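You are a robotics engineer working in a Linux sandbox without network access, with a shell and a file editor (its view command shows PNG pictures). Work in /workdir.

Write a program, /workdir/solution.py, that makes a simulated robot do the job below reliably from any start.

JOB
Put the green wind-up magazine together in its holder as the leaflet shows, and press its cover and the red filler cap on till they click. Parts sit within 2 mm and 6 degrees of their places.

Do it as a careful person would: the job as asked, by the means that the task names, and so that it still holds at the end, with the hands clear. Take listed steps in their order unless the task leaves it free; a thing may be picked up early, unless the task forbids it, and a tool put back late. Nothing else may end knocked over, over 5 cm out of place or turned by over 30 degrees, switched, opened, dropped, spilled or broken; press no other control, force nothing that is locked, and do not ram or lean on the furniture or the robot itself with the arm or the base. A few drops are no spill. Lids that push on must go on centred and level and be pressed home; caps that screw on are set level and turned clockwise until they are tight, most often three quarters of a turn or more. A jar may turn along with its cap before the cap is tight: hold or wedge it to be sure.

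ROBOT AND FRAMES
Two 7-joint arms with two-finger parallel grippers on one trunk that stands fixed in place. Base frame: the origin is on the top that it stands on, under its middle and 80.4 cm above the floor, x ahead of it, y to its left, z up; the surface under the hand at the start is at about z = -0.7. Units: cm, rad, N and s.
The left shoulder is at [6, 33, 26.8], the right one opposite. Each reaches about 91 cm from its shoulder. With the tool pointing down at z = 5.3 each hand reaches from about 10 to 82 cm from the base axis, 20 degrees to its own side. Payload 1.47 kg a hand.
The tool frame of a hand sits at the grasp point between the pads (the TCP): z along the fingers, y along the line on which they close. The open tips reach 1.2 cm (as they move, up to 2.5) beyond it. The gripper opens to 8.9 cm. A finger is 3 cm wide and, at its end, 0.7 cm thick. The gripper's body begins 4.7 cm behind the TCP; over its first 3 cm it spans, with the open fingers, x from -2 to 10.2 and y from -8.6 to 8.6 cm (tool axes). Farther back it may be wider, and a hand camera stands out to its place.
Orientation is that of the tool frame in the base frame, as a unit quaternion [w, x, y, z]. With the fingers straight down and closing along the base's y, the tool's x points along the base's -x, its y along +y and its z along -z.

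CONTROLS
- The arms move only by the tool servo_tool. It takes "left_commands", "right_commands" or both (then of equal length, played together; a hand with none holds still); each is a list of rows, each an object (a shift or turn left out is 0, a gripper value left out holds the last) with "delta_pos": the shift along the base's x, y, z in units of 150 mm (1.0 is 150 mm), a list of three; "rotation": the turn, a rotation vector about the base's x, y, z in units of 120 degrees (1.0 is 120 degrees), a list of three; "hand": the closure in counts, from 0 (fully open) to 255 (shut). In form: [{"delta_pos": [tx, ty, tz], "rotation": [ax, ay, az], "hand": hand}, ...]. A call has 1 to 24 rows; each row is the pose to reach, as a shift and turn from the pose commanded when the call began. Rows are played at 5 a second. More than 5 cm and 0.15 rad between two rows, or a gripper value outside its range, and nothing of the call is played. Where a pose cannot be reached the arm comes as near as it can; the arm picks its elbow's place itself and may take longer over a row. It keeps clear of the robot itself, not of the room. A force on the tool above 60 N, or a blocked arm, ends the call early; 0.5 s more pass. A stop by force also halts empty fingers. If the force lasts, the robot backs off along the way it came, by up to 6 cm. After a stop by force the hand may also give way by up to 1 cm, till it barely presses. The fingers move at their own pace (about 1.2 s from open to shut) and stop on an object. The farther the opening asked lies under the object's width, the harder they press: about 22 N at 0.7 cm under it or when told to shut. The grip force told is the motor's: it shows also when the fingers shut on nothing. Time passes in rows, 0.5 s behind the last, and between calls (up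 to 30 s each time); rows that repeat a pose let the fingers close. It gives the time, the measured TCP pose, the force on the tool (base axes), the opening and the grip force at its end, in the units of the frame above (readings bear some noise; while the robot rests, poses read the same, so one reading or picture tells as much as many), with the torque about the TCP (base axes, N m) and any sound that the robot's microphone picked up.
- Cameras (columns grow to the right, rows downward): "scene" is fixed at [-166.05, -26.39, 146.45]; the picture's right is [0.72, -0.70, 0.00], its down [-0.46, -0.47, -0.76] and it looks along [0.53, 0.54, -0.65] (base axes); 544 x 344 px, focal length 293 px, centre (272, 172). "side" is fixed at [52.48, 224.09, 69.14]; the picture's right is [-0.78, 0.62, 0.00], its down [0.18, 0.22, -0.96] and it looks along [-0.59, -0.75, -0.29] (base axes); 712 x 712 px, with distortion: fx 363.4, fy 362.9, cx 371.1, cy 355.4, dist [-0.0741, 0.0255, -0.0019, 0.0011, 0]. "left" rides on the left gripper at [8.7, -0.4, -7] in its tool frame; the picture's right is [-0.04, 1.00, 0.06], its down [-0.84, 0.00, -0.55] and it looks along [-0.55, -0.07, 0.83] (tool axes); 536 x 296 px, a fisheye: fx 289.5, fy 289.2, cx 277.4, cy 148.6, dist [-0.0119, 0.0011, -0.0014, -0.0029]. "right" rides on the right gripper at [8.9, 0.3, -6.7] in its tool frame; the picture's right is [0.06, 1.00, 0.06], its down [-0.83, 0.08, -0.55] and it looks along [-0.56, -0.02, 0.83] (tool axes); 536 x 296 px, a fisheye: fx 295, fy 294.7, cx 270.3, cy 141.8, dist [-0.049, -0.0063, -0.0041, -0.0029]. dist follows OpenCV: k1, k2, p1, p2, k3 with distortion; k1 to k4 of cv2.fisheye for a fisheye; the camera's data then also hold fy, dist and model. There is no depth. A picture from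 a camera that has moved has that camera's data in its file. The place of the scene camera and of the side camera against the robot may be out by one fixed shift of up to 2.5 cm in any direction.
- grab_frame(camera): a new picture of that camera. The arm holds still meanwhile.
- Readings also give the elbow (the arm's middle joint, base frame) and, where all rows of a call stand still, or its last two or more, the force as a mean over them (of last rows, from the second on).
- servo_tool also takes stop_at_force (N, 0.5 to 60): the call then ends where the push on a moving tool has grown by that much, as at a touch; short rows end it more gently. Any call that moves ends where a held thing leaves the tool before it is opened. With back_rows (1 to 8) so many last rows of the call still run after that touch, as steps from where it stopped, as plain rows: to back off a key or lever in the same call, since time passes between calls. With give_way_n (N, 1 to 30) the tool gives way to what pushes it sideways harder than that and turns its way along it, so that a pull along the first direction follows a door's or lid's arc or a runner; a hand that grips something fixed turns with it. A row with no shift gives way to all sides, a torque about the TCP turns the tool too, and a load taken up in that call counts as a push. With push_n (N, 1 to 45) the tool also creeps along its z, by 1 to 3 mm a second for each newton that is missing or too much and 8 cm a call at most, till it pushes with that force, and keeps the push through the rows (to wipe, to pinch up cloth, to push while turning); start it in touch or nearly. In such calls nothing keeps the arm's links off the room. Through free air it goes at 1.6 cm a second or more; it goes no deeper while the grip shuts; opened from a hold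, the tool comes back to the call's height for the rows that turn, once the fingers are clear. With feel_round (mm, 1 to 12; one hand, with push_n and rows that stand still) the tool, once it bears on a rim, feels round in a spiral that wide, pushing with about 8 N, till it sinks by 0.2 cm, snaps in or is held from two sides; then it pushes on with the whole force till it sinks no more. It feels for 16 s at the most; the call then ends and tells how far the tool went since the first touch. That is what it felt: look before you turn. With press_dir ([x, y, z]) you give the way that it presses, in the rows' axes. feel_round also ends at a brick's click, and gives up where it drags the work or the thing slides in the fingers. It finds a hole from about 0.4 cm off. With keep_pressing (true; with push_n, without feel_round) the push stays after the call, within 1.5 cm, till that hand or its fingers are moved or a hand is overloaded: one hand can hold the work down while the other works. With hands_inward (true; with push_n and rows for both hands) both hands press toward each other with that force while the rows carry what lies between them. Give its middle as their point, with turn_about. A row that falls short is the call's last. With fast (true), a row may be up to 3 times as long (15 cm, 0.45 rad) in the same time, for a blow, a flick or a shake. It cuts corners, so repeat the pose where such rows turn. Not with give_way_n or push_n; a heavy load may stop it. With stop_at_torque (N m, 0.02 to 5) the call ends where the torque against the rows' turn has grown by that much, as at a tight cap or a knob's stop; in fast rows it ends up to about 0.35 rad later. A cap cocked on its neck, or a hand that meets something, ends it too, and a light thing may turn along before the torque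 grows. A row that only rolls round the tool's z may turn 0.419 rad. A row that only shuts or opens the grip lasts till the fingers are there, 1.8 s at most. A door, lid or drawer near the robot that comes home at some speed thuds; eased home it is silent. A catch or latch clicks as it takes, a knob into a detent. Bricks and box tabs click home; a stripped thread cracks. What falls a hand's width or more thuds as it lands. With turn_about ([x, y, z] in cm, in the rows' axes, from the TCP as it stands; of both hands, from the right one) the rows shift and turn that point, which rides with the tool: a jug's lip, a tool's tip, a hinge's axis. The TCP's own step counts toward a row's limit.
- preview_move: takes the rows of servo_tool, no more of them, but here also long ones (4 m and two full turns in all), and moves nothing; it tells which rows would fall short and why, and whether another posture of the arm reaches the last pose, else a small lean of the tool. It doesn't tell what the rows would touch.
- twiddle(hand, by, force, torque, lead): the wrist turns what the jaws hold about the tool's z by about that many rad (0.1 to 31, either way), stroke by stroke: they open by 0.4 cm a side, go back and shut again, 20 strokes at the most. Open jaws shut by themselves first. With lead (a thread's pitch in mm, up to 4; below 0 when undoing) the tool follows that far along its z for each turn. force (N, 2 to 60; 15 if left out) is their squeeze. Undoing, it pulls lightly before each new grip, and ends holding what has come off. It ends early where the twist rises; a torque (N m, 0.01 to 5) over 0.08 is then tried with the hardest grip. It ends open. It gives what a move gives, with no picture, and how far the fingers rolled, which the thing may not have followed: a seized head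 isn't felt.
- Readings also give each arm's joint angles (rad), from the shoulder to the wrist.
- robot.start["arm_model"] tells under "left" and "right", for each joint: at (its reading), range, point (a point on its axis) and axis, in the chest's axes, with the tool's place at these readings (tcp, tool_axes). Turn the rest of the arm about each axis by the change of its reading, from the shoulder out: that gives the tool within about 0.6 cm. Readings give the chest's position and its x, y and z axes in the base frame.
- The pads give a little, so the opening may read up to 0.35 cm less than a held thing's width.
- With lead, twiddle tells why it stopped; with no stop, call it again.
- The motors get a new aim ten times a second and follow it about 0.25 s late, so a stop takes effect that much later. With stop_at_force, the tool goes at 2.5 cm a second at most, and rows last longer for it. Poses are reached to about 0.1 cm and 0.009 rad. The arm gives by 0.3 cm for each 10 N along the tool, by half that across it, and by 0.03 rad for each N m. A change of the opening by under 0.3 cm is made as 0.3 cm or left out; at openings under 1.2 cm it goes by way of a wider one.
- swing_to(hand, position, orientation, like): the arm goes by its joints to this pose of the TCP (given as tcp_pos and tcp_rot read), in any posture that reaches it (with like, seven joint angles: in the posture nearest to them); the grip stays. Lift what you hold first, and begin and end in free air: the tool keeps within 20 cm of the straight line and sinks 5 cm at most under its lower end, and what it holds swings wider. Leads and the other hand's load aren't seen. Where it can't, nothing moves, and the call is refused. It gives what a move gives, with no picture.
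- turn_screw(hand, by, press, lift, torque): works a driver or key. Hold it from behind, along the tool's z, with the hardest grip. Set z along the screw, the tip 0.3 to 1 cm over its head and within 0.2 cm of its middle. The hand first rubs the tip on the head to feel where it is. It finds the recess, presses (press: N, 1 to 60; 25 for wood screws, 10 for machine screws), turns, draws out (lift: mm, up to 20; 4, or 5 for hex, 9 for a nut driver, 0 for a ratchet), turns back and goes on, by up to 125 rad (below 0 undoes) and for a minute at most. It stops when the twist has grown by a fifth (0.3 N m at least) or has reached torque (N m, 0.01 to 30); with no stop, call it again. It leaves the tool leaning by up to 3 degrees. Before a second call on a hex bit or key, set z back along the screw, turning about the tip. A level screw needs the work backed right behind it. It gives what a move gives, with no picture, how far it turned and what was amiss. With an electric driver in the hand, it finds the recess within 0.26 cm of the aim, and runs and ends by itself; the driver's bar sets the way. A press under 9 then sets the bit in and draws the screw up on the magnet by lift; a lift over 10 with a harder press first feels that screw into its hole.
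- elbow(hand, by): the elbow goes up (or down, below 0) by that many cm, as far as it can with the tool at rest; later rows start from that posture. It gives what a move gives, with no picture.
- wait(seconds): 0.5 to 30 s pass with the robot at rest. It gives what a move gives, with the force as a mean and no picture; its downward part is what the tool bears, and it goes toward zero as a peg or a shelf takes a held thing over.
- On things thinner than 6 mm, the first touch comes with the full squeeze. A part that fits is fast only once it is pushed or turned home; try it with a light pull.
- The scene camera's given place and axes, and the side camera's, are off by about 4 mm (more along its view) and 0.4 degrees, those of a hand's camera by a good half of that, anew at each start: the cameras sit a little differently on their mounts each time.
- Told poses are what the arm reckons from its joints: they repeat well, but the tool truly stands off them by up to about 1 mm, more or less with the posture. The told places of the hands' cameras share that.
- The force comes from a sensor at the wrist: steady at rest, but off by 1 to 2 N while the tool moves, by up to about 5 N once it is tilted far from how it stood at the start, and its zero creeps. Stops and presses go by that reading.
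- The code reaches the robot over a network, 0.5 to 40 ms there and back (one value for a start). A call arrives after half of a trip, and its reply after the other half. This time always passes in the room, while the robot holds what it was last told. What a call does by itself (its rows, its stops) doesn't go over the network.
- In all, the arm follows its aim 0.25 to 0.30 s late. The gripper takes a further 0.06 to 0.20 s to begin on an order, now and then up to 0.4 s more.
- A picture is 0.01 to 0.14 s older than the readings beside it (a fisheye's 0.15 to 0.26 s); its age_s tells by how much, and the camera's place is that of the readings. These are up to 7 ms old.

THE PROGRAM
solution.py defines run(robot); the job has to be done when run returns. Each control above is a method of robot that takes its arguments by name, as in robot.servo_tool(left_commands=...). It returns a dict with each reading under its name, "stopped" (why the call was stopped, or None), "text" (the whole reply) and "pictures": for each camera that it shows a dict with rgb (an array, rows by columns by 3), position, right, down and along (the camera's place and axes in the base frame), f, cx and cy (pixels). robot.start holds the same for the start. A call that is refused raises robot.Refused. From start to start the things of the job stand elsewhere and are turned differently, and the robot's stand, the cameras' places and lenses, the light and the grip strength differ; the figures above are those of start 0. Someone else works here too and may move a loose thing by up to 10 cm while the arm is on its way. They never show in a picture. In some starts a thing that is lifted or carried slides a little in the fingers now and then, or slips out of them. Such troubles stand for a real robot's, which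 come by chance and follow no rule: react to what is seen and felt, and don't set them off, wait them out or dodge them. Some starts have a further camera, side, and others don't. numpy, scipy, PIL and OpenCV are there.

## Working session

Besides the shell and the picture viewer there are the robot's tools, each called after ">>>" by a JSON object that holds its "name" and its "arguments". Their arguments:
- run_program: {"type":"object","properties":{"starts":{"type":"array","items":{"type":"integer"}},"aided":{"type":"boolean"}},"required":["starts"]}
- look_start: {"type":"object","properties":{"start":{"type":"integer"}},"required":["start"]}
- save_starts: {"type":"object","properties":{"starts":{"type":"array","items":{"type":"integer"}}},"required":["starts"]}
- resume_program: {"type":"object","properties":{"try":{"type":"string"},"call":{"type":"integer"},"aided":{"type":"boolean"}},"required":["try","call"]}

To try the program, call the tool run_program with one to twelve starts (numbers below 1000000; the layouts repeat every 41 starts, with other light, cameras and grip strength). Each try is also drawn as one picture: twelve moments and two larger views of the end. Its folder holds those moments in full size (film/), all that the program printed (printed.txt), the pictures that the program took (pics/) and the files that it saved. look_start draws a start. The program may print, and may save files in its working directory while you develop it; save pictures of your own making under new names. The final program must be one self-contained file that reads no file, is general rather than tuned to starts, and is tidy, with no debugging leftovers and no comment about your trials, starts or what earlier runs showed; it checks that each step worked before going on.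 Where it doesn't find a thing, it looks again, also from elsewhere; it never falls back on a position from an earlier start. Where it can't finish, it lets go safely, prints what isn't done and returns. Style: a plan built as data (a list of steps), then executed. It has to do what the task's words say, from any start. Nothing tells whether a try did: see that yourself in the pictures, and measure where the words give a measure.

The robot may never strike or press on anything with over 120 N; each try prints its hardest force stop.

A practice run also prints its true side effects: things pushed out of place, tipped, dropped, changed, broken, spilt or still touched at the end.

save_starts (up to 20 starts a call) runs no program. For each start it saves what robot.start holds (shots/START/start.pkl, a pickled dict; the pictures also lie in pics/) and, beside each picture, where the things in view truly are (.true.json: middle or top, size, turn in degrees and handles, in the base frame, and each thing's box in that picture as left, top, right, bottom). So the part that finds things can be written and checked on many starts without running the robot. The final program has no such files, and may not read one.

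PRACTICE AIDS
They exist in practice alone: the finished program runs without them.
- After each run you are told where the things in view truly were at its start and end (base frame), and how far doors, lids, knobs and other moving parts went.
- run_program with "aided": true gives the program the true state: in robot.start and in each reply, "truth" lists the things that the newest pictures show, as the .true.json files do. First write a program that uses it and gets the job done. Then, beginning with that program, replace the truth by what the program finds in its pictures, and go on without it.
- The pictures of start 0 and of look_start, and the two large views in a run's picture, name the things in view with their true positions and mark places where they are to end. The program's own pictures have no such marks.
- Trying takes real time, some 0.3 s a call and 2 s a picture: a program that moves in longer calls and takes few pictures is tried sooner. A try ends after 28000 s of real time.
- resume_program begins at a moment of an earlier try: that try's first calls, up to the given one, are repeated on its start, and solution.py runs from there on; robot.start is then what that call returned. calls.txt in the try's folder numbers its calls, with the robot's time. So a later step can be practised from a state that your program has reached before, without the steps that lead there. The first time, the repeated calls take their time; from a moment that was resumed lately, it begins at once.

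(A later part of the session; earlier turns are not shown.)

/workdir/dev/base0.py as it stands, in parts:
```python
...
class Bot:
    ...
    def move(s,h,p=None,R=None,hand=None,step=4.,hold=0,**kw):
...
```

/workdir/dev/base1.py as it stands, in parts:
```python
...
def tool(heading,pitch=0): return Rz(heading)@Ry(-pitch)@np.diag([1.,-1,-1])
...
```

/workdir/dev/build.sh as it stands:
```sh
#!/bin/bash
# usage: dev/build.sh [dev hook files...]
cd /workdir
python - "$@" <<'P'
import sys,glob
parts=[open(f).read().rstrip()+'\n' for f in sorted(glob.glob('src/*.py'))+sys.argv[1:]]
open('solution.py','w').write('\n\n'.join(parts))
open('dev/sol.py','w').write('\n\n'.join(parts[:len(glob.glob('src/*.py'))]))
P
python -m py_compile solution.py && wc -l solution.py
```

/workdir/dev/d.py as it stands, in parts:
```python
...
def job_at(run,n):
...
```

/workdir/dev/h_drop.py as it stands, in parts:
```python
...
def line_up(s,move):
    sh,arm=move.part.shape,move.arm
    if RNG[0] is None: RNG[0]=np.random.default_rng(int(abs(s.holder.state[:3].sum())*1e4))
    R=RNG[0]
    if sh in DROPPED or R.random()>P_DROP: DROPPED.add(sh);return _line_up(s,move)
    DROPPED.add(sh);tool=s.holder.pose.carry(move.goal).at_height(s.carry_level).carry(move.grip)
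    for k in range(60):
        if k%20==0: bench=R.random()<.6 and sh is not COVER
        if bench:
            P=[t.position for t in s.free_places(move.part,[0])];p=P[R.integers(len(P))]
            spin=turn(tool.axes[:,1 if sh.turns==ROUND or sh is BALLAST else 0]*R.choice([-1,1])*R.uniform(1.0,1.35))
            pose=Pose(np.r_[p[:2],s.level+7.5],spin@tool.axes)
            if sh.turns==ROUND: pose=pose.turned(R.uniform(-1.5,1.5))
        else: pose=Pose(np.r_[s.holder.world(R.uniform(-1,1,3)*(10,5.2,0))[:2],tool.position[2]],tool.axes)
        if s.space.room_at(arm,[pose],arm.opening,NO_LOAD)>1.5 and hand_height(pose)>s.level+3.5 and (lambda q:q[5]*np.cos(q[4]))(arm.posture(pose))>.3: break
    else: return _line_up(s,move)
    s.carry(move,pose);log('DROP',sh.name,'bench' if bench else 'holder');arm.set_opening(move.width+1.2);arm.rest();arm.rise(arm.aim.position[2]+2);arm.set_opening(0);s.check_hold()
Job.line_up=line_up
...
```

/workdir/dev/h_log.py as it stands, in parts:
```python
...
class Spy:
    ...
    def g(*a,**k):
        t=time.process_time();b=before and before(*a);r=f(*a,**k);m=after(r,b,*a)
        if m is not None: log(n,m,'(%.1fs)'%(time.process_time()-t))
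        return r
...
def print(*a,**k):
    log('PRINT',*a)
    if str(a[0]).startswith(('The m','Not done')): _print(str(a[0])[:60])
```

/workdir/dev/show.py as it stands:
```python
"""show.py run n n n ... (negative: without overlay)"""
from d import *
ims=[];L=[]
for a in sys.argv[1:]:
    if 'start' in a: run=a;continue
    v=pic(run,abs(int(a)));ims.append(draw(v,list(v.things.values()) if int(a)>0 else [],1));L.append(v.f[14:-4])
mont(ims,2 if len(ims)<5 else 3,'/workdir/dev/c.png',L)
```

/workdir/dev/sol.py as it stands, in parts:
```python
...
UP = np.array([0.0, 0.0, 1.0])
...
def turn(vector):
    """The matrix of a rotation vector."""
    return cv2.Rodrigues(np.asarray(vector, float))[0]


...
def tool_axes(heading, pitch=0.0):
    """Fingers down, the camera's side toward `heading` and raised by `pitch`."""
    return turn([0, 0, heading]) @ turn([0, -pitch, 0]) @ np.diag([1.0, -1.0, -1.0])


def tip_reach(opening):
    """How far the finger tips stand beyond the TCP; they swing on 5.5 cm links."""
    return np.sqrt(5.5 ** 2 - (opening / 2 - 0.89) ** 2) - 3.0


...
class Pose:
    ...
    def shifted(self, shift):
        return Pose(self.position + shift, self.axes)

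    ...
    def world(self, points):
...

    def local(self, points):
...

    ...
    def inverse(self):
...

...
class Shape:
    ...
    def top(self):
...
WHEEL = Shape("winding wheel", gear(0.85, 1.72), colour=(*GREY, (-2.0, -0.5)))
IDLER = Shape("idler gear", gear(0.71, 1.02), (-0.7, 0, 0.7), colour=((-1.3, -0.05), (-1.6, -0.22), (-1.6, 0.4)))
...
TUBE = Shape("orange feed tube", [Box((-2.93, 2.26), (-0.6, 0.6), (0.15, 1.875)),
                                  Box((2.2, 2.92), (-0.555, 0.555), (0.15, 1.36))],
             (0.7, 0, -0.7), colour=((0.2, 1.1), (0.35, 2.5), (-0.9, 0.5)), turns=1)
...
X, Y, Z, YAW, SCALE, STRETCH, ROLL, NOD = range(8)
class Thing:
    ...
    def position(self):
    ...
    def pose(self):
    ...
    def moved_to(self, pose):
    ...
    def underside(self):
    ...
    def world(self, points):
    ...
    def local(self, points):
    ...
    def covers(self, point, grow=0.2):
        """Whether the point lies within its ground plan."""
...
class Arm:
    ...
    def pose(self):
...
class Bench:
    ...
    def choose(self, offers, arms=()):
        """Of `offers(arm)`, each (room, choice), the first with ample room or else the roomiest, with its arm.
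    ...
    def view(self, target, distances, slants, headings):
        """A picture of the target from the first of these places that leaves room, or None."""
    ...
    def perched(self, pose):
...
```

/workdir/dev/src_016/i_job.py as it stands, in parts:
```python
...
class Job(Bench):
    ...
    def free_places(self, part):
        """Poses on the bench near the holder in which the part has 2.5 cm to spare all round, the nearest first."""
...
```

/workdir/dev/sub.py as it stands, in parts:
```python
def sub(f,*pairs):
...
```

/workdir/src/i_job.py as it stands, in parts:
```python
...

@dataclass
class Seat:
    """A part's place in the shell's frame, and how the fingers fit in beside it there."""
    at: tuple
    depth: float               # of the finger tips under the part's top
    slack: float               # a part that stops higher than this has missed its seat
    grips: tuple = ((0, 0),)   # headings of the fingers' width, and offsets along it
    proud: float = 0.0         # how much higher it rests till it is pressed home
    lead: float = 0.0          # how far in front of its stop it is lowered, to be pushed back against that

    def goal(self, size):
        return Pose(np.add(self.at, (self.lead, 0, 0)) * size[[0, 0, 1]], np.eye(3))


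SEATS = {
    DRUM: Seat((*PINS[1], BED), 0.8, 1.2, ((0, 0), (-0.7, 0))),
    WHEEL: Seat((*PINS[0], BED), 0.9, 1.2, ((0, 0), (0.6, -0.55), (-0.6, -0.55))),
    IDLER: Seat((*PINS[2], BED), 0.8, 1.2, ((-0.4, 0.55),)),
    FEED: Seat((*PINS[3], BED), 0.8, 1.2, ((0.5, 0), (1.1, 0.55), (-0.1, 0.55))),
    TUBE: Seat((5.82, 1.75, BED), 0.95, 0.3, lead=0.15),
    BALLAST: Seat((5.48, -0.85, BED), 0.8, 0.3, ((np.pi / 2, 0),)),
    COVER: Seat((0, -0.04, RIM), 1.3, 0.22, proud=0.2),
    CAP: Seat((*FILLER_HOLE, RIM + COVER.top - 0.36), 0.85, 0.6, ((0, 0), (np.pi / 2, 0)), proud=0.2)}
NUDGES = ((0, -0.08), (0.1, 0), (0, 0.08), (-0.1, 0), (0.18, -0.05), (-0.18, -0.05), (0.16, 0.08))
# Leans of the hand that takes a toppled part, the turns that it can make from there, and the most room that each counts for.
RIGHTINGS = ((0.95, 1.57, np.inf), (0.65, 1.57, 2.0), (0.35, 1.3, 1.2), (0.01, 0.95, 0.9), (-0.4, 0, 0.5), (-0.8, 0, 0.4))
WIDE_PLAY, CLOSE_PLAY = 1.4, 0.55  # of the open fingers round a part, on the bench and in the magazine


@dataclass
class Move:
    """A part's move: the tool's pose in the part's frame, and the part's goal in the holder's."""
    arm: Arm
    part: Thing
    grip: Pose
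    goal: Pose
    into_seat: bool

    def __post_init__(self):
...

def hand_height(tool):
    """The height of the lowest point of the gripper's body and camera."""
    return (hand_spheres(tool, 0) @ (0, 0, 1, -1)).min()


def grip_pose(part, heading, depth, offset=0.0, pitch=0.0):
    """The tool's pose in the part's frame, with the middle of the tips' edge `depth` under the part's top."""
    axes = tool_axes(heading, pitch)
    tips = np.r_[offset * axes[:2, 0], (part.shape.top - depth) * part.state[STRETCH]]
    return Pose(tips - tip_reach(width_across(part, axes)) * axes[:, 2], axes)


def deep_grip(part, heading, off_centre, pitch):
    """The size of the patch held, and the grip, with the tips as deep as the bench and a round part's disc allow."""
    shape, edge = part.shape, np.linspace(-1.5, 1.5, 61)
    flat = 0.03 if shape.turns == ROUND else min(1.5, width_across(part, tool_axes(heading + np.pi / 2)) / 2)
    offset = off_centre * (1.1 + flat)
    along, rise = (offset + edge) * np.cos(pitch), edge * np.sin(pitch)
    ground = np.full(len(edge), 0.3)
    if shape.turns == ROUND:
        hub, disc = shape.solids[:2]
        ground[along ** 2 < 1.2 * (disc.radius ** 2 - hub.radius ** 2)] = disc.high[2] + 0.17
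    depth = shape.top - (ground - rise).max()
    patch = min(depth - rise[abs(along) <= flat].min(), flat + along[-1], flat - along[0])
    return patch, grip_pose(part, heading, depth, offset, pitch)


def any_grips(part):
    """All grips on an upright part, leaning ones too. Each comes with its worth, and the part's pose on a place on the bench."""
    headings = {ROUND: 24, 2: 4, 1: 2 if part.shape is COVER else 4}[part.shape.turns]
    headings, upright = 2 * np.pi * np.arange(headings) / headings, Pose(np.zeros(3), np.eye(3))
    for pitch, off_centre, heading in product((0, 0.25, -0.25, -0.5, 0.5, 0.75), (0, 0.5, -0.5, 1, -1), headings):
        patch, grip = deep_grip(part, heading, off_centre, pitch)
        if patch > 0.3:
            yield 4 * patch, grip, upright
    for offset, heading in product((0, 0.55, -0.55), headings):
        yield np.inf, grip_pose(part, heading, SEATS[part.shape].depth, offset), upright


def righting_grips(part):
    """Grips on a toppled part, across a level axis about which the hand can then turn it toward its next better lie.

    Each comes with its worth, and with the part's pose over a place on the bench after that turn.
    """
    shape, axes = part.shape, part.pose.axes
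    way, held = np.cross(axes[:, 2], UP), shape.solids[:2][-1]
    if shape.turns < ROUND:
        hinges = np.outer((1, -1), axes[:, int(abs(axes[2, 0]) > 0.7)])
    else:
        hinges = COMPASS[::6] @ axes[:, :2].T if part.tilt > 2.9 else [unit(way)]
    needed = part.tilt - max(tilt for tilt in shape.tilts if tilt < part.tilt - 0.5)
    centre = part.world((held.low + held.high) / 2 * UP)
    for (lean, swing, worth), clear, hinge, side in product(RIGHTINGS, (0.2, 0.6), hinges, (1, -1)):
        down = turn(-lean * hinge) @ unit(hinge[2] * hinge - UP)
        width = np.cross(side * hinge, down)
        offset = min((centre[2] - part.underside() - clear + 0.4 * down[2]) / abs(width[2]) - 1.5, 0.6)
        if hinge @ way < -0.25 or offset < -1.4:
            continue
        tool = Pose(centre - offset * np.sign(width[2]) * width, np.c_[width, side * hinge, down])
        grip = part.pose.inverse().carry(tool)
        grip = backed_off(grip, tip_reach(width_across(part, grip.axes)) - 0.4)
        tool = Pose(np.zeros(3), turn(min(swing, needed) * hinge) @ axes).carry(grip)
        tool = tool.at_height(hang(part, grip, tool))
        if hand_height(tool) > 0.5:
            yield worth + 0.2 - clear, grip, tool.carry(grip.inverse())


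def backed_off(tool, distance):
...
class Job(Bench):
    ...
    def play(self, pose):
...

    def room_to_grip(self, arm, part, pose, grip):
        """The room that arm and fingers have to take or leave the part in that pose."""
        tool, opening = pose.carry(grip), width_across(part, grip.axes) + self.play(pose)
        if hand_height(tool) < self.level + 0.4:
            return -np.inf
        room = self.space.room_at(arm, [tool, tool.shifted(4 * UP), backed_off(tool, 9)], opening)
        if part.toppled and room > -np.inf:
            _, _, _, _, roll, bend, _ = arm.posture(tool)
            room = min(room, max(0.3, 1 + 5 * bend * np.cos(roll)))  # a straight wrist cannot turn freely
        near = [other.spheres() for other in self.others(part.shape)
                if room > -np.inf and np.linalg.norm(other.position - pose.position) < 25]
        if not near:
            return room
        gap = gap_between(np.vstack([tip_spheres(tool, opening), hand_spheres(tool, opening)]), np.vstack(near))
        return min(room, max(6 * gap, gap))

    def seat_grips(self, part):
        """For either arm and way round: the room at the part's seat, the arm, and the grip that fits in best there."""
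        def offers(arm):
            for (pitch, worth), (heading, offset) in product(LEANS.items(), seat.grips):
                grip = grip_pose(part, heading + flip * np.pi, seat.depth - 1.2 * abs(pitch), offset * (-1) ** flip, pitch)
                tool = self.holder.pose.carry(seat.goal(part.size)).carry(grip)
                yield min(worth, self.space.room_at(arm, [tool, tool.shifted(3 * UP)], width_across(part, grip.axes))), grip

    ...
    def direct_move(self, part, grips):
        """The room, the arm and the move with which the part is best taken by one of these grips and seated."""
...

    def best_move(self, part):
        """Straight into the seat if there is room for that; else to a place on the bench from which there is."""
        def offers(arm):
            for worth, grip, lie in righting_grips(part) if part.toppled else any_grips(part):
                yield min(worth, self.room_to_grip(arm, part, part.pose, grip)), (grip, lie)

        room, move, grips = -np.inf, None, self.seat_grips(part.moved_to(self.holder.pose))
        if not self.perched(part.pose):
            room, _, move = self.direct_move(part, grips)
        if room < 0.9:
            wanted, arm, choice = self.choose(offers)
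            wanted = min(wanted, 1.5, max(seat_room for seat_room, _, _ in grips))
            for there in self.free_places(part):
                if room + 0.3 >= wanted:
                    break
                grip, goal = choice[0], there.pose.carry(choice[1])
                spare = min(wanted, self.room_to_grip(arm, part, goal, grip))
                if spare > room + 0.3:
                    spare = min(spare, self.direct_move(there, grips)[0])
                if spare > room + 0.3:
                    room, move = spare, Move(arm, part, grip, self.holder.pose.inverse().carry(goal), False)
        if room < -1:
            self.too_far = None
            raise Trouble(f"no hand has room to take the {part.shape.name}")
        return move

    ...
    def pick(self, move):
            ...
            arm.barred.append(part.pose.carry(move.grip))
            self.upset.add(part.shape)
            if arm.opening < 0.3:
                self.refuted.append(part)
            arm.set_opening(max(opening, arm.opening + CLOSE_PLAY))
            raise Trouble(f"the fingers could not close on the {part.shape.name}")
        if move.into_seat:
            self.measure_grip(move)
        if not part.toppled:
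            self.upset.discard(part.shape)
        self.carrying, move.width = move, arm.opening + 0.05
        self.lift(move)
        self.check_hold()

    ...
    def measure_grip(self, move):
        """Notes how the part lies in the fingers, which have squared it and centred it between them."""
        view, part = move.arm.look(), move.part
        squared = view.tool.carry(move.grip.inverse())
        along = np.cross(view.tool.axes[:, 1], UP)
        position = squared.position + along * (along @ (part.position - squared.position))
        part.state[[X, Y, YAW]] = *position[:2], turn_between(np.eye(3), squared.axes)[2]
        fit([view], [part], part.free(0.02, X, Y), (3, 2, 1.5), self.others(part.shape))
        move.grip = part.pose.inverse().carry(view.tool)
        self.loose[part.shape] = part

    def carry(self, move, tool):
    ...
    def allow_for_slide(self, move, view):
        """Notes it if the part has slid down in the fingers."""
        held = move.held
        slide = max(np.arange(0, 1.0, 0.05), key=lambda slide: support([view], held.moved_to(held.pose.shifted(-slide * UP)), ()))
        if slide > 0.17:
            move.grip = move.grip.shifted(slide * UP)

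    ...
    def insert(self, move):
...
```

View /workdir/dev/c.png

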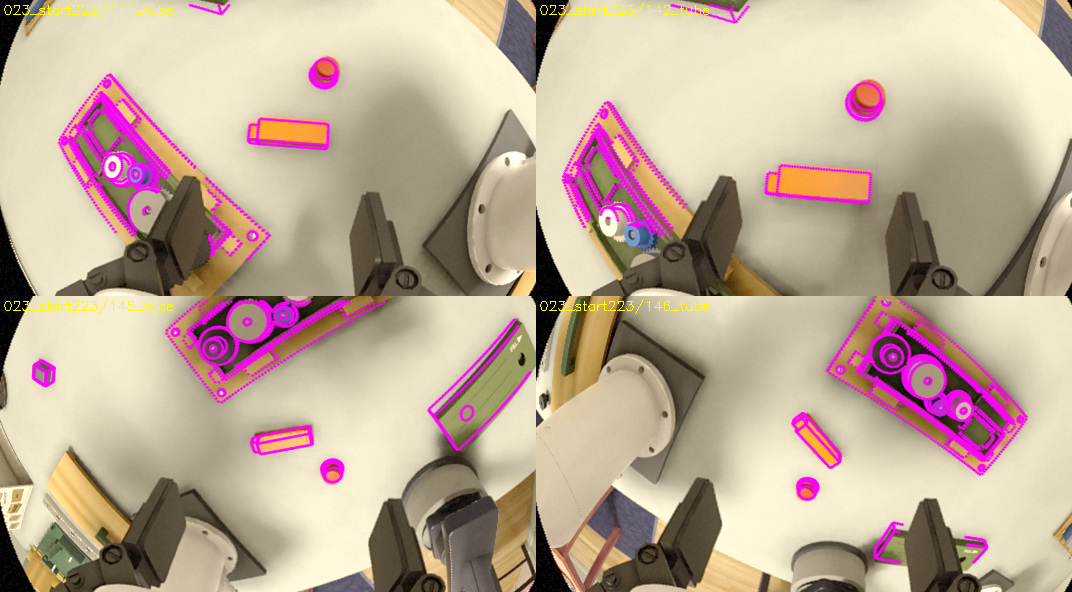

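```bash
cd /workdir && rm -rf dev/src_023 && cp -r src dev/src_023 && cat dev/sub.py && cat > /tmp/e1.py <<'E'
import sys;sys.path.insert(0,'dev')
from sub import sub
sub('src/i_job.py',
('# Leans of the hand that takes','WIDE_PLAY, CLOSE_PLAY ='),
'''# Leans of the hand that takes a toppled part, the turns that it can make from there, and the most room that each counts for.
RIGHTINGS = ((0.95, 1.57, np.inf), (0.65, 1.57, 2.0), (0.35, 1.3, 1.2), (0.01, 1.15, 0.9), (-0.4, 0, 0.5), (-0.8, 0, 0.4))
''',
('@dataclass\nclass Move:','def hand_height'),
'''@dataclass
class Grip(Pose):
    """The tool's pose in a part's frame, and the width between the fingers."""
    width: float


@dataclass
class Move:
    """A part's move; the goal is in the holder's frame."""
    arm: Arm
    part: Thing
    grip: Grip
    goal: Pose
    into_seat: bool

    @property
    def held(self):
        """The part where the fingers now have it."""
        return self.part.moved_to(self.arm.pose.carry(self.grip.inverse()))


def width_across(part, axes, solids=1):
    """The width of the part's first solids between the fingers of a tool that has these axes in the part's frame."""
    way = np.abs(axes[:2, 1]).argmax()
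    return -2 * min(solid.low[way] for solid in part.shape.solids[:solids]) * part.state[SCALE]


def tip_height(tool, opening):
    """The height of the lowest corner of the finger tips."""
    return tool.world(tip_reach(opening) * UP)[2] - abs(tool.axes[2, :2]) @ (1.5, opening / 2)


def hang(part, grip, tool):
    """How far the held part or a finger tip hangs under the TCP of the tool."""
    return tool.position[2] - min(tip_height(tool, grip.width), part.moved_to(tool.carry(grip.inverse())).underside())


''',
('def grip_pose','def deep_grip'),
'''def top_grip(part, heading, depth, offset=0.0, pitch=0.0):
    """The grip with the middle of the tips' edge `depth` under the part's top."""
    axes = tool_axes(heading, pitch)
    tips, width = np.r_[offset * axes[:2, 0], (part.shape.top - depth) * part.state[STRETCH]], width_across(part, axes)
    return Grip(tips - tip_reach(width) * axes[:, 2], axes, width)


''',
'''    """All grips on an upright part, leaning ones too. Each comes with its worth, and the part's pose on a place on the bench."""
''','''    """All grips on the part's top, leaning ones too. Each comes with its worth, and the part's pose on a place on the bench."""
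''',
('        grip = part.pose.inverse().carry(tool)\n','        tool = Pose(np.zeros(3), turn(min(swing'),
'''        grip = part.pose.inverse().carry(tool)
        opening = width_across(part, grip.axes, solids=2)
        grip = Grip(backed_off(grip, tip_reach(opening) - 0.4).position, grip.axes, opening)
''',
'''        tool, opening = pose.carry(grip), width_across(part, grip.axes) + self.play(pose)
        if hand_height(tool) < self.level + 0.4:
''','''        tool, opening = pose.carry(grip), grip.width + self.play(pose)
        if hand_height(tool) < self.level + 0.4 or abs(tool.axes[2, 1]) > 0.5:
            return -np.inf
        if tip_height(tool, grip.width) < part.moved_to(pose).underside() - 0.1:
''',
'[tool, tool.shifted(3 * UP)], width_across(part, grip.axes))), grip','[tool, tool.shifted(3 * UP)], grip.width)), grip',
'''        move.grip = part.pose.inverse().carry(view.tool)
''','''        move.grip = Grip(part.pose.local(view.tool.position), part.pose.axes.T @ view.tool.axes, move.grip.width)
''',
'move.grip = move.grip.shifted(slide * UP)','move.grip.position += slide * UP')
s=open('src/i_job.py').read().replace('grip_pose(','top_grip(').replace('move.width','move.grip.width');open('src/i_job.py','w').write(s)
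for f in('dev/h_log.py','dev/h_drop.py'):
    s=open(f).read().replace('m.width','m.grip.width').replace('move.width','move.grip.width');open(f,'w').write(s)
E
python /tmp/e1.py && dev/build.sh dev/h_log.py; cat dev/t39.py
```

```text
def sub(f,*pairs):
    f='/workdir/'+f;s=open(f).read()
    for a,b in zip(pairs[::2],pairs[1::2]):
        if isinstance(a,tuple): i=s.index(a[0]);j=s.index(a[1],i) if a[1] else len(s);s=s[:i]+b+s[j:]
        else: assert s.count(a)==1,(f,a,s.count(a));s=s.replace(a,b)
    open(f,'w').write(s)
1969 solution.py
"""dry run of righting"""
from d import *
j=job_at('020_start133',17);h=j.holder
for sh in(WHEEL,IDLER,TUBE,BALLAST,CAP):
  for tilt in sh.tilts[1:]:
    out=[]
    for hd in(0,1.5,3,4.5):
        p=j.loose[sh];p=p.moved_to(Pose(p.position,turn(hd*UP)@turn([tilt,0,0])));p.state[Z]+=j.level-p.underside();t=time.process_time()
        try: m=j.best_move(p)
        except Trouble as e: out.append('none');continue
        g=p.moved_to(h.pose.carry(m.goal));a,b=p.pose.carry(m.grip),g.pose.carry(m.grip)
        out.append('%s %.0f>%.0f tilt %.0f drop %.1f tip %.2f w%.1f %.0fs'%(m.arm.side[0],*np.degrees(np.arcsin([a.axes[2,0],b.axes[2,0]])),np.degrees(g.tilt),g.underside()-j.level,a.world(tip_reach(m.width)*UP)[2]-1.5*abs(a.axes[2,0])-j.level,m.width,time.process_time()-t))
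    print(sh.name[-5:],round(np.degrees(tilt)),' | '.join(out))
```

```bash
cd /workdir && cat > /tmp/e2.py <<'E'
import sys;sys.path.insert(0,'dev')
from sub import sub
sub('src/i_job.py',
'''        if hand_height(tool) < self.level + 0.4 or abs(tool.axes[2, 1]) > 0.5:
            return -np.inf
        if tip_height(tool, grip.width) < part.moved_to(pose).underside() - 0.1:
''','''        if hand_height(tool) < self.level + 0.4 or tip_height(tool, grip.width) < self.ground(pose) - 0.1:
''',
'''    def room_to_grip(self''','''    def ground(self, pose):
        """The height of the bench or the holder under the pose."""
        return self.holder.state[Z] if self.holder.covers(pose.position, -1) else self.level

    def room_to_grip(self''',
('    def best_move(self','        if room < -1:'),
'''    def best_grip(self, part, grips):
        """The room, the arm, and the grip and later lie with which the part is best taken."""
        return self.choose(lambda arm: ((min(worth, self.room_to_grip(arm, part, part.pose, grip)), (grip, lie))
                                        for worth, grip, lie in grips))

    def best_move(self, part):
        """Straight into the seat if there is room for that; else to a place on the bench from which there is."""
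        def room_onward(there, landed):
            if part.toppled and landed.tilt > part.tilt - 0.1:
                return self.best_grip(landed, list(righting_grips(landed)))[0] - 1
            return self.direct_move(there, grips)[0]

        room, move, grips = -np.inf, None, self.seat_grips(part.moved_to(self.holder.pose))
        if not self.perched(part.pose):
            room, _, move = self.direct_move(part, grips)
        if room < 0.9:
            wanted, arm, choice = self.best_grip(part, [*righting_grips(part), *any_grips(part)])
            wanted = min(wanted, 1.5, max(seat_room for seat_room, _, _ in grips))
            for there in self.free_places(part):
                if room + 0.3 >= wanted:
                    break
                grip, goal = choice[0], there.pose.carry(choice[1])
                spare = min(wanted, self.room_to_grip(arm, part, goal, grip))
                if spare > room + 0.3:
                    spare = min(spare, room_onward(there, part.moved_to(goal)))
                if spare > room + 0.3:
                    room, move = spare, Move(arm, part, grip, self.holder.pose.inverse().carry(goal), False)
''',
'''    shape, axes = part.shape, part.pose.axes
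''','''    if not part.toppled:
        return
    shape, axes = part.shape, part.pose.axes
''')
E
python /tmp/e2.py && dev/build.sh dev/h_log.py; cd dev; sed -i 's/m\.width/m.grip.width/g' t39.py; cat > t48.py <<'E'
"""best_move on toppled cases of run 023 (picture = first of the pick)"""
from d import *
for run,n,sh in(('023_start217',71,IDLER),('023_start230',69,WHEEL),('023_start204',59,IDLER),('023_start223',141,TUBE),('023_start203',95,TUBE),('023_start203',116,TUBE)):
    j=job_at(run,n);p=j.loose[sh];t=time.process_time();h=j.holder
    print(run,sh.name,'tilt %.0f'%np.degrees(p.tilt),'local',h.local(p.middle),'righting %.2f any %.2f'%(j.best_grip(p,list(righting_grips(p)))[0],j.best_grip(p,list(any_grips(p)))[0]),'%.0fs'%(time.process_time()-t));t=time.process_time()
    m=j.best_move(p);g=p.moved_to(h.pose.carry(m.goal));a,b=p.pose.carry(m.grip),g.pose.carry(m.grip)
    print('   ',m.arm.side,'z',a.axes[2],'>',b.axes[2],'tilt %.0f'%np.degrees(g.tilt),'w %.1f'%m.grip.width,'tips',m.grip.world(tip_reach(m.grip.width)*UP),'moved %.0f'%np.linalg.norm(g.position-p.position),'%.0fs'%(time.process_time()-t))
E
OMP_NUM_THREADS=1 OPENBLAS_NUM_THREADS=1 python t48.py
```

```text
1979 solution.py
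023_start217 idler gear tilt 38 local [ 1.76 -4.    1.41] righting -0.09 any 2.04 5s
    left z [ 0.13 -0.24 -0.96] > [ 0.68  0.   -0.73] tilt 0 w 1.4 tips [ 0.21 -0.36  1.66] moved 14 8s
023_start230 winding wheel tilt 44 local [-6.36 -1.24  2.22] righting -0.03 any 2.51 10s
    right z [ 0.18  0.35 -0.92] > [-0.48  0.   -0.88] tilt 0 w 1.6 tips [ 0.25 -0.43  1.34] moved 10 10s
023_start204 idler gear tilt 83 local [-5.66  1.65  1.61] righting -0.09 any -0.06 2s
    left z [ 0.6   0.64 -0.48] > [-0.48  0.   -0.88] tilt 0 w 1.5 tips [-0.7   0.7   0.96] moved 13 2s
023_start223 orange feed tube tilt 90 local [ -6.8  -11.14  -0.3 ] righting 0.40 any -14.67 0s
    left z [ 0.72 -0.   -0.7 ] > [ 0.72  0.   -0.7 ] tilt 90 w 5.7 tips [-0.    0.69  1.93] moved 12 2s
023_start203 orange feed tube tilt 90 local [-14.44 -10.32  -0.23] righting -0.45 any -inf 0s
    right z [ 0.72 -0.   -0.7 ] > [ 0.72 -0.   -0.7 ] tilt 90 w 6.2 tips [0.   0.64 1.94] moved 1 1s
023_start203 orange feed tube tilt 90 local [ -6.49 -13.75  -0.29] righting 0.50 any -15.79 0s
    right z [ 0.39 -0.   -0.92] > [ 0.39  0.   -0.92] tilt 90 w 6.2 tips [ 0.   -0.15  2.14] moved 4 2s
```

```bash
cd /workdir && cat > /tmp/e3.py <<'E'
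import sys;sys.path.insert(0,'dev')
from sub import sub
sub('src/i_job.py',
('        if room < 0.9:\n','            for there in self.free_places(part):'),
'''        other_grips = [*righting_grips(part), *any_grips(part)] if room < 0.9 else []
        reach, arm, choice = self.best_grip(part, other_grips)
        if reach > max(room + 0.3, -1):
            wanted = min(np.clip(reach, 0.8, 1.5), max(seat_room for seat_room, _, _ in grips))
''')
E
python /tmp/e3.py && dev/build.sh dev/h_log.py; cd dev; OMP_NUM_THREADS=1 OPENBLAS_NUM_THREADS=1 python t48.py | tail -8; cd ..; dev/dr 023_start204 "seat the idler" "" 1000;  awk '/pic 058_idler/{f=1} f{print} /pic 061_idler/{exit}' runs/023_start204/log.txt | cut -c1-150; cd dev; python show.py 023_start204 -57 -58 -59 -60
```

```text
1980 solution.py
023_start204 idler gear tilt 83 local [-5.66  1.65  1.61] righting -0.09 any -0.06 2s
    left z [ 0.6   0.64 -0.48] > [-0.48  0.   -0.88] tilt 0 w 1.5 tips [-0.7   0.7   0.96] moved 13 2s
023_start223 orange feed tube tilt 90 local [ -6.8  -11.14  -0.3 ] righting 0.40 any -14.67 0s
    left z [ 0.72 -0.   -0.7 ] > [ 0.72  0.   -0.7 ] tilt 90 w 5.7 tips [-0.    0.69  1.93] moved 12 2s
023_start203 orange feed tube tilt 90 local [-14.44 -10.32  -0.23] righting -0.45 any -inf 0s
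    right z [ 0.72 -0.   -0.7 ] > [ 0.72  0.   -0.7 ] tilt 90 w 6.2 tips [0.   0.64 1.94] moved 36 6s
023_start203 orange feed tube tilt 90 local [ -6.49 -13.75  -0.29] righting 0.50 any -15.79 0s
    right z [ 0.39 -0.   -0.92] > [ 0.39  0.   -0.92] tilt 90 w 6.2 tips [ 0.   -0.15  2.14] moved 21 3s

== idler gear #230|mv right T 2.5 p0.00 |DROP idler gear holder|! the is not in the fingers.|bl 5v 0.52 d2 tilt 85 z 1.3 -0.15,-0.05,-0.11 TILT 84|mv right F 0.0 p-0.34 RIGHTING|! the fingers could not close on the idler gear.|bl 5v 0.50 d0 tilt 83 z 1.2 -0.03,0.01,-0.06 TILT 81|mv right F -0.2 p-0.61 RIGHTING|! the fingers could not close on the idler gear.|bl 5v 0.53 d0 tilt 76 z 1.1 -0.16,-0.02,-0.07 TILT 77|mv right F -0.2 p0.61 RIGHTING|! the fingers could not close on the idler gear.|bl 5v 0.50 d0 tilt 87 z 1.1 -0.11,0.12,0.03 TILT 76|mv right F -0.1 p0.72 RIGHTING|! the fingers could not close on the idler gear.|bl 5v 0.48 d0 tilt 77 z 1.2 -0.06,-0.01,-0.02 TILT 77|mv right F -0.3 p-0.01 RIGHTING|! the fingers could not close on the idler gear.|bl 5v 0.52 d0 tilt 77 z 1.1 -0.06,0.01,-0.08 TILT 76|mv right F -0.3 p0.39 RIGHTING|! the fingers could not close on the idler gear.|bl 5v 0.48 d0 tilt 77 z 1.1 -0.08,0.02,-0.00 TILT 76|mv right F -0.3 p-0.39 RIGHTING|! the is not where i

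  #308 pic 058_idler
best_lie 5v 0.50 d0 tilt 83 z 1.2 true -0.03,0.01,-0.06 TILT 81 (6s)
best_move idler gear right seat=False room -0.2 pitch -0.61 RIGHTING (0.6s)
  #309 t515.7 servo r [29.8, 5.87, 12.39] F [0.0, 0.4, 0.2] w 2.62 0.1  
  #310 t516.8 swing r [30.68, 7.07, 11.98] F [0.3, 0.2, 0.6] w 2.62 0.0  
  #311 t518.0 swing r [31.2, 8.67, 11.53] F [-0.1, 0.3, 0.3] w 2.62 0.1  
  #312 t519.2 swing r [31.52, 10.96, 11.1] F [0.0, 0.4, 0.1] w 2.62 0.0  
  #314 pic 059_idler
support sight_part idler gear 0.58 true 0.06,0.00,-0.07 TILT 81 (0.0s)
  #315 t523.7 servo r [30.45, 7.44, 6.42] F [0.1, 0.3, 0.2] w 2.62 0.1 {'stop_at_force': 6} 
  #317 pic 060_idler
support sight_part idler gear 0.34 true 0.08,0.02,-0.07 TILT 81 (0.0s)
  #318 t526.2 servo r [30.24, 6.91, 5.59] F [0.1, 0.4, 0.1] w 2.62 0.0 {'stop_at_force': 6} 
  #319 t527.4 servo r [30.2, 6.84, 5.54] F [0.1, 0.0, 0.8] w 2.62 0.1 {'stop_at_force': 3.5} {'stopped': "stopped in row 3 (right hand): the force on 
  #320 t528.5 servo r [30.22, 6.84, 5.54] F [0.1, 0.4, 0.7] w 2.7 0.0 {'stop_at_force': 3.5} {'stopped': "stopped in row 3 (right hand): the force on 
lower pick 1.55 xy [0.335 1.138] (0.0s)
  #321 t529.9 servo r [30.22, 6.84, 5.53] F [0.1, 0.7, 0.3] w 3.27 0.0  
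PRINT Trying to seat the idler gear: the fingers could not close on the idler gear.
  #322 t531.2 servo r [30.22, 6.82, 10.72] F [0.0, 0.4, 0.2] w 3.27 0.0  
  #323 t532.5 swing r [39.88, 9.14, 12.73] F [0.2, 0.6, 0.3] w 3.27 0.0  
  #324 t534.0 swing r [42.41, 12.57, 14.8] F [0.0, 0.8, 0.3] w 3.23 0.0  
  #325 t535.5 swing r [39.02, 12.03, 16.81] F [-0.1, 0.5, 0.2] w 3.27 0.0  
  #326 t536.9 swing r [34.34, 4.65, 18.9] F [0.0, 0.5, 0.4] w 3.27 0.1  
  #327 t538.8 servo r [34.33, 4.62, 18.84] F [-0.1, 0.8, 0.3] w 8.89 0.1  
  #329 pic 061_idler
```

View /workdir/dev/c.png

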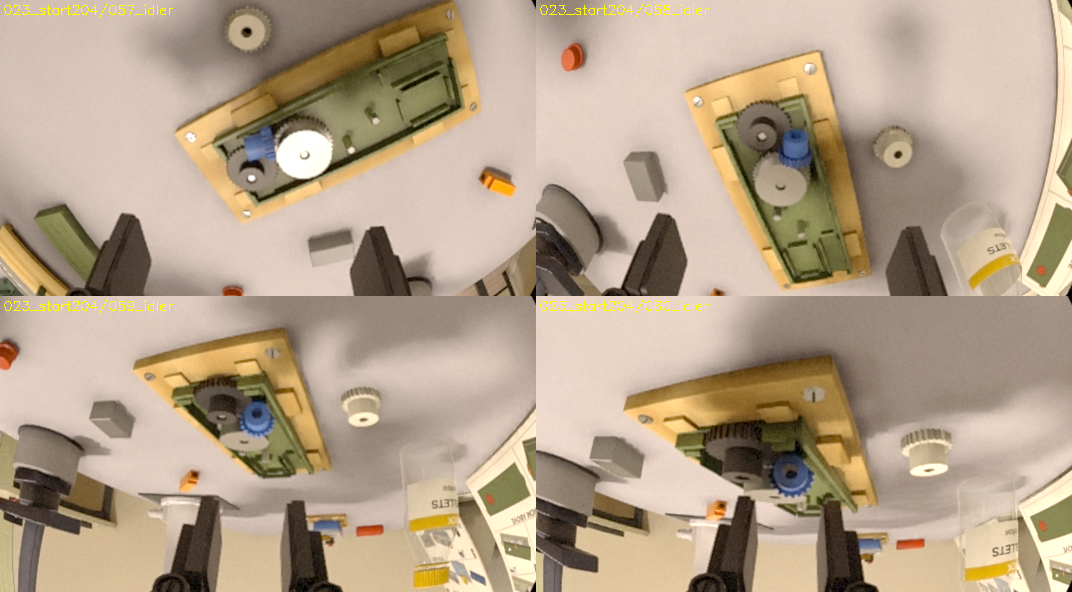

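```bash
cd /workdir && dev/build.sh dev/h_log.py && cd dev && OMP_NUM_THREADS=1 OPENBLAS_NUM_THREADS=1 timeout 500 python t39.py | cut -c1-230
```

```text
1980 solution.py
wheel 124 l 54>-36 tilt 34 drop 0.2 tip 0.60 w3.7 1s | l -20>54 tilt 49 drop -0.0 tip 0.61 w3.7 1s | l 54>-36 tilt 34 drop 0.2 tip 0.60 w3.7 1s | r -1>65 tilt 58 drop -0.0 tip 1.29 w3.7 2s
wheel 180 l 54>-2 tilt 124 drop -0.0 tip 0.60 w3.7 4s | l 54>-2 tilt 124 drop 0.0 tip 0.60 w3.7 4s | l 54>-2 tilt 124 drop -0.0 tip 0.60 w3.7 4s | l 54>-2 tilt 124 drop 0.0 tip 0.60 w3.7 4s
 gear 103 l 54>-36 tilt 13 drop 1.3 tip 0.60 w2.2 1s | l -20>54 tilt 29 drop 1.5 tip 0.60 w2.2 1s | l -37>53 tilt 13 drop 1.8 tip 0.60 w2.2 1s | l -20>54 tilt 29 drop 1.5 tip 0.60 w2.2 1s
 gear 180 r 37>-39 tilt 103 drop 0.0 tip 0.20 w2.2 4s | r 37>-39 tilt 103 drop 0.0 tip 0.20 w2.2 4s | r 37>-39 tilt 103 drop 0.0 tip 0.20 w2.2 4s | r 37>-39 tilt 103 drop -0.0 tip 0.20 w2.2 4s
 tube 90 r 54>-36 tilt 0 drop 1.2 tip 0.20 w6.3 1s | l -20>54 tilt 16 drop 1.7 tip 0.20 w6.3 1s | r 46>46 tilt 90 drop 0.0 tip 0.20 w6.3 1s | r -23>-23 tilt 90 drop -0.0 tip 0.20 w6.3 1s
 tube 180 r 23>23 tilt 180 drop -0.0 tip 0.20 w6.3 1s | l -37>53 tilt 90 drop 1.7 tip 0.60 w6.3 1s | r 23>23 tilt 180 drop -0.0 tip 0.20 w6.3 1s | l -37>53 tilt 90 drop 1.7 tip 0.60 w6.3 1s
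 tube 270 l 46>46 tilt 90 drop 0.0 tip 0.20 w6.3 1s | l -23>-23 tilt 90 drop -0.0 tip 0.20 w6.3 1s | r -37>53 tilt 0 drop 1.7 tip 0.20 w6.3 1s | r -20>54 tilt 16 drop 1.7 tip 0.20 w6.3 1s
eight 90 l -20>54 tilt 16 drop 0.1 tip 0.20 w4.1 0s | r 54>-36 tilt 0 drop 0.8 tip 0.60 w4.1 0s | r -37>53 tilt 0 drop 1.3 tip 0.60 w4.1 0s | r 23>23 tilt 90 drop -0.0 tip 0.20 w4.1 1s
r cap 103 l -37>53 tilt 13 drop 1.6 tip 0.60 w2.5 1s | r 54>-36 tilt 13 drop 1.1 tip 0.60 w2.5 1s | r 23>23 tilt 103 drop 0.0 tip 0.20 w2.5 3s | r 23>23 tilt 103 drop -0.0 tip 0.20 w2.5 1s
r cap 180 r 37>-40 tilt 103 drop 0.4 tip 0.20 w2.5 5s | r 37>-40 tilt 103 drop 0.4 tip 0.20 w2.5 5s | r 54>-23 tilt 103 drop 0.2 tip 0.60 w2.5 3s | r 37>-40 tilt 103 drop 0.4 tip 0.20 w2.5 5s
```

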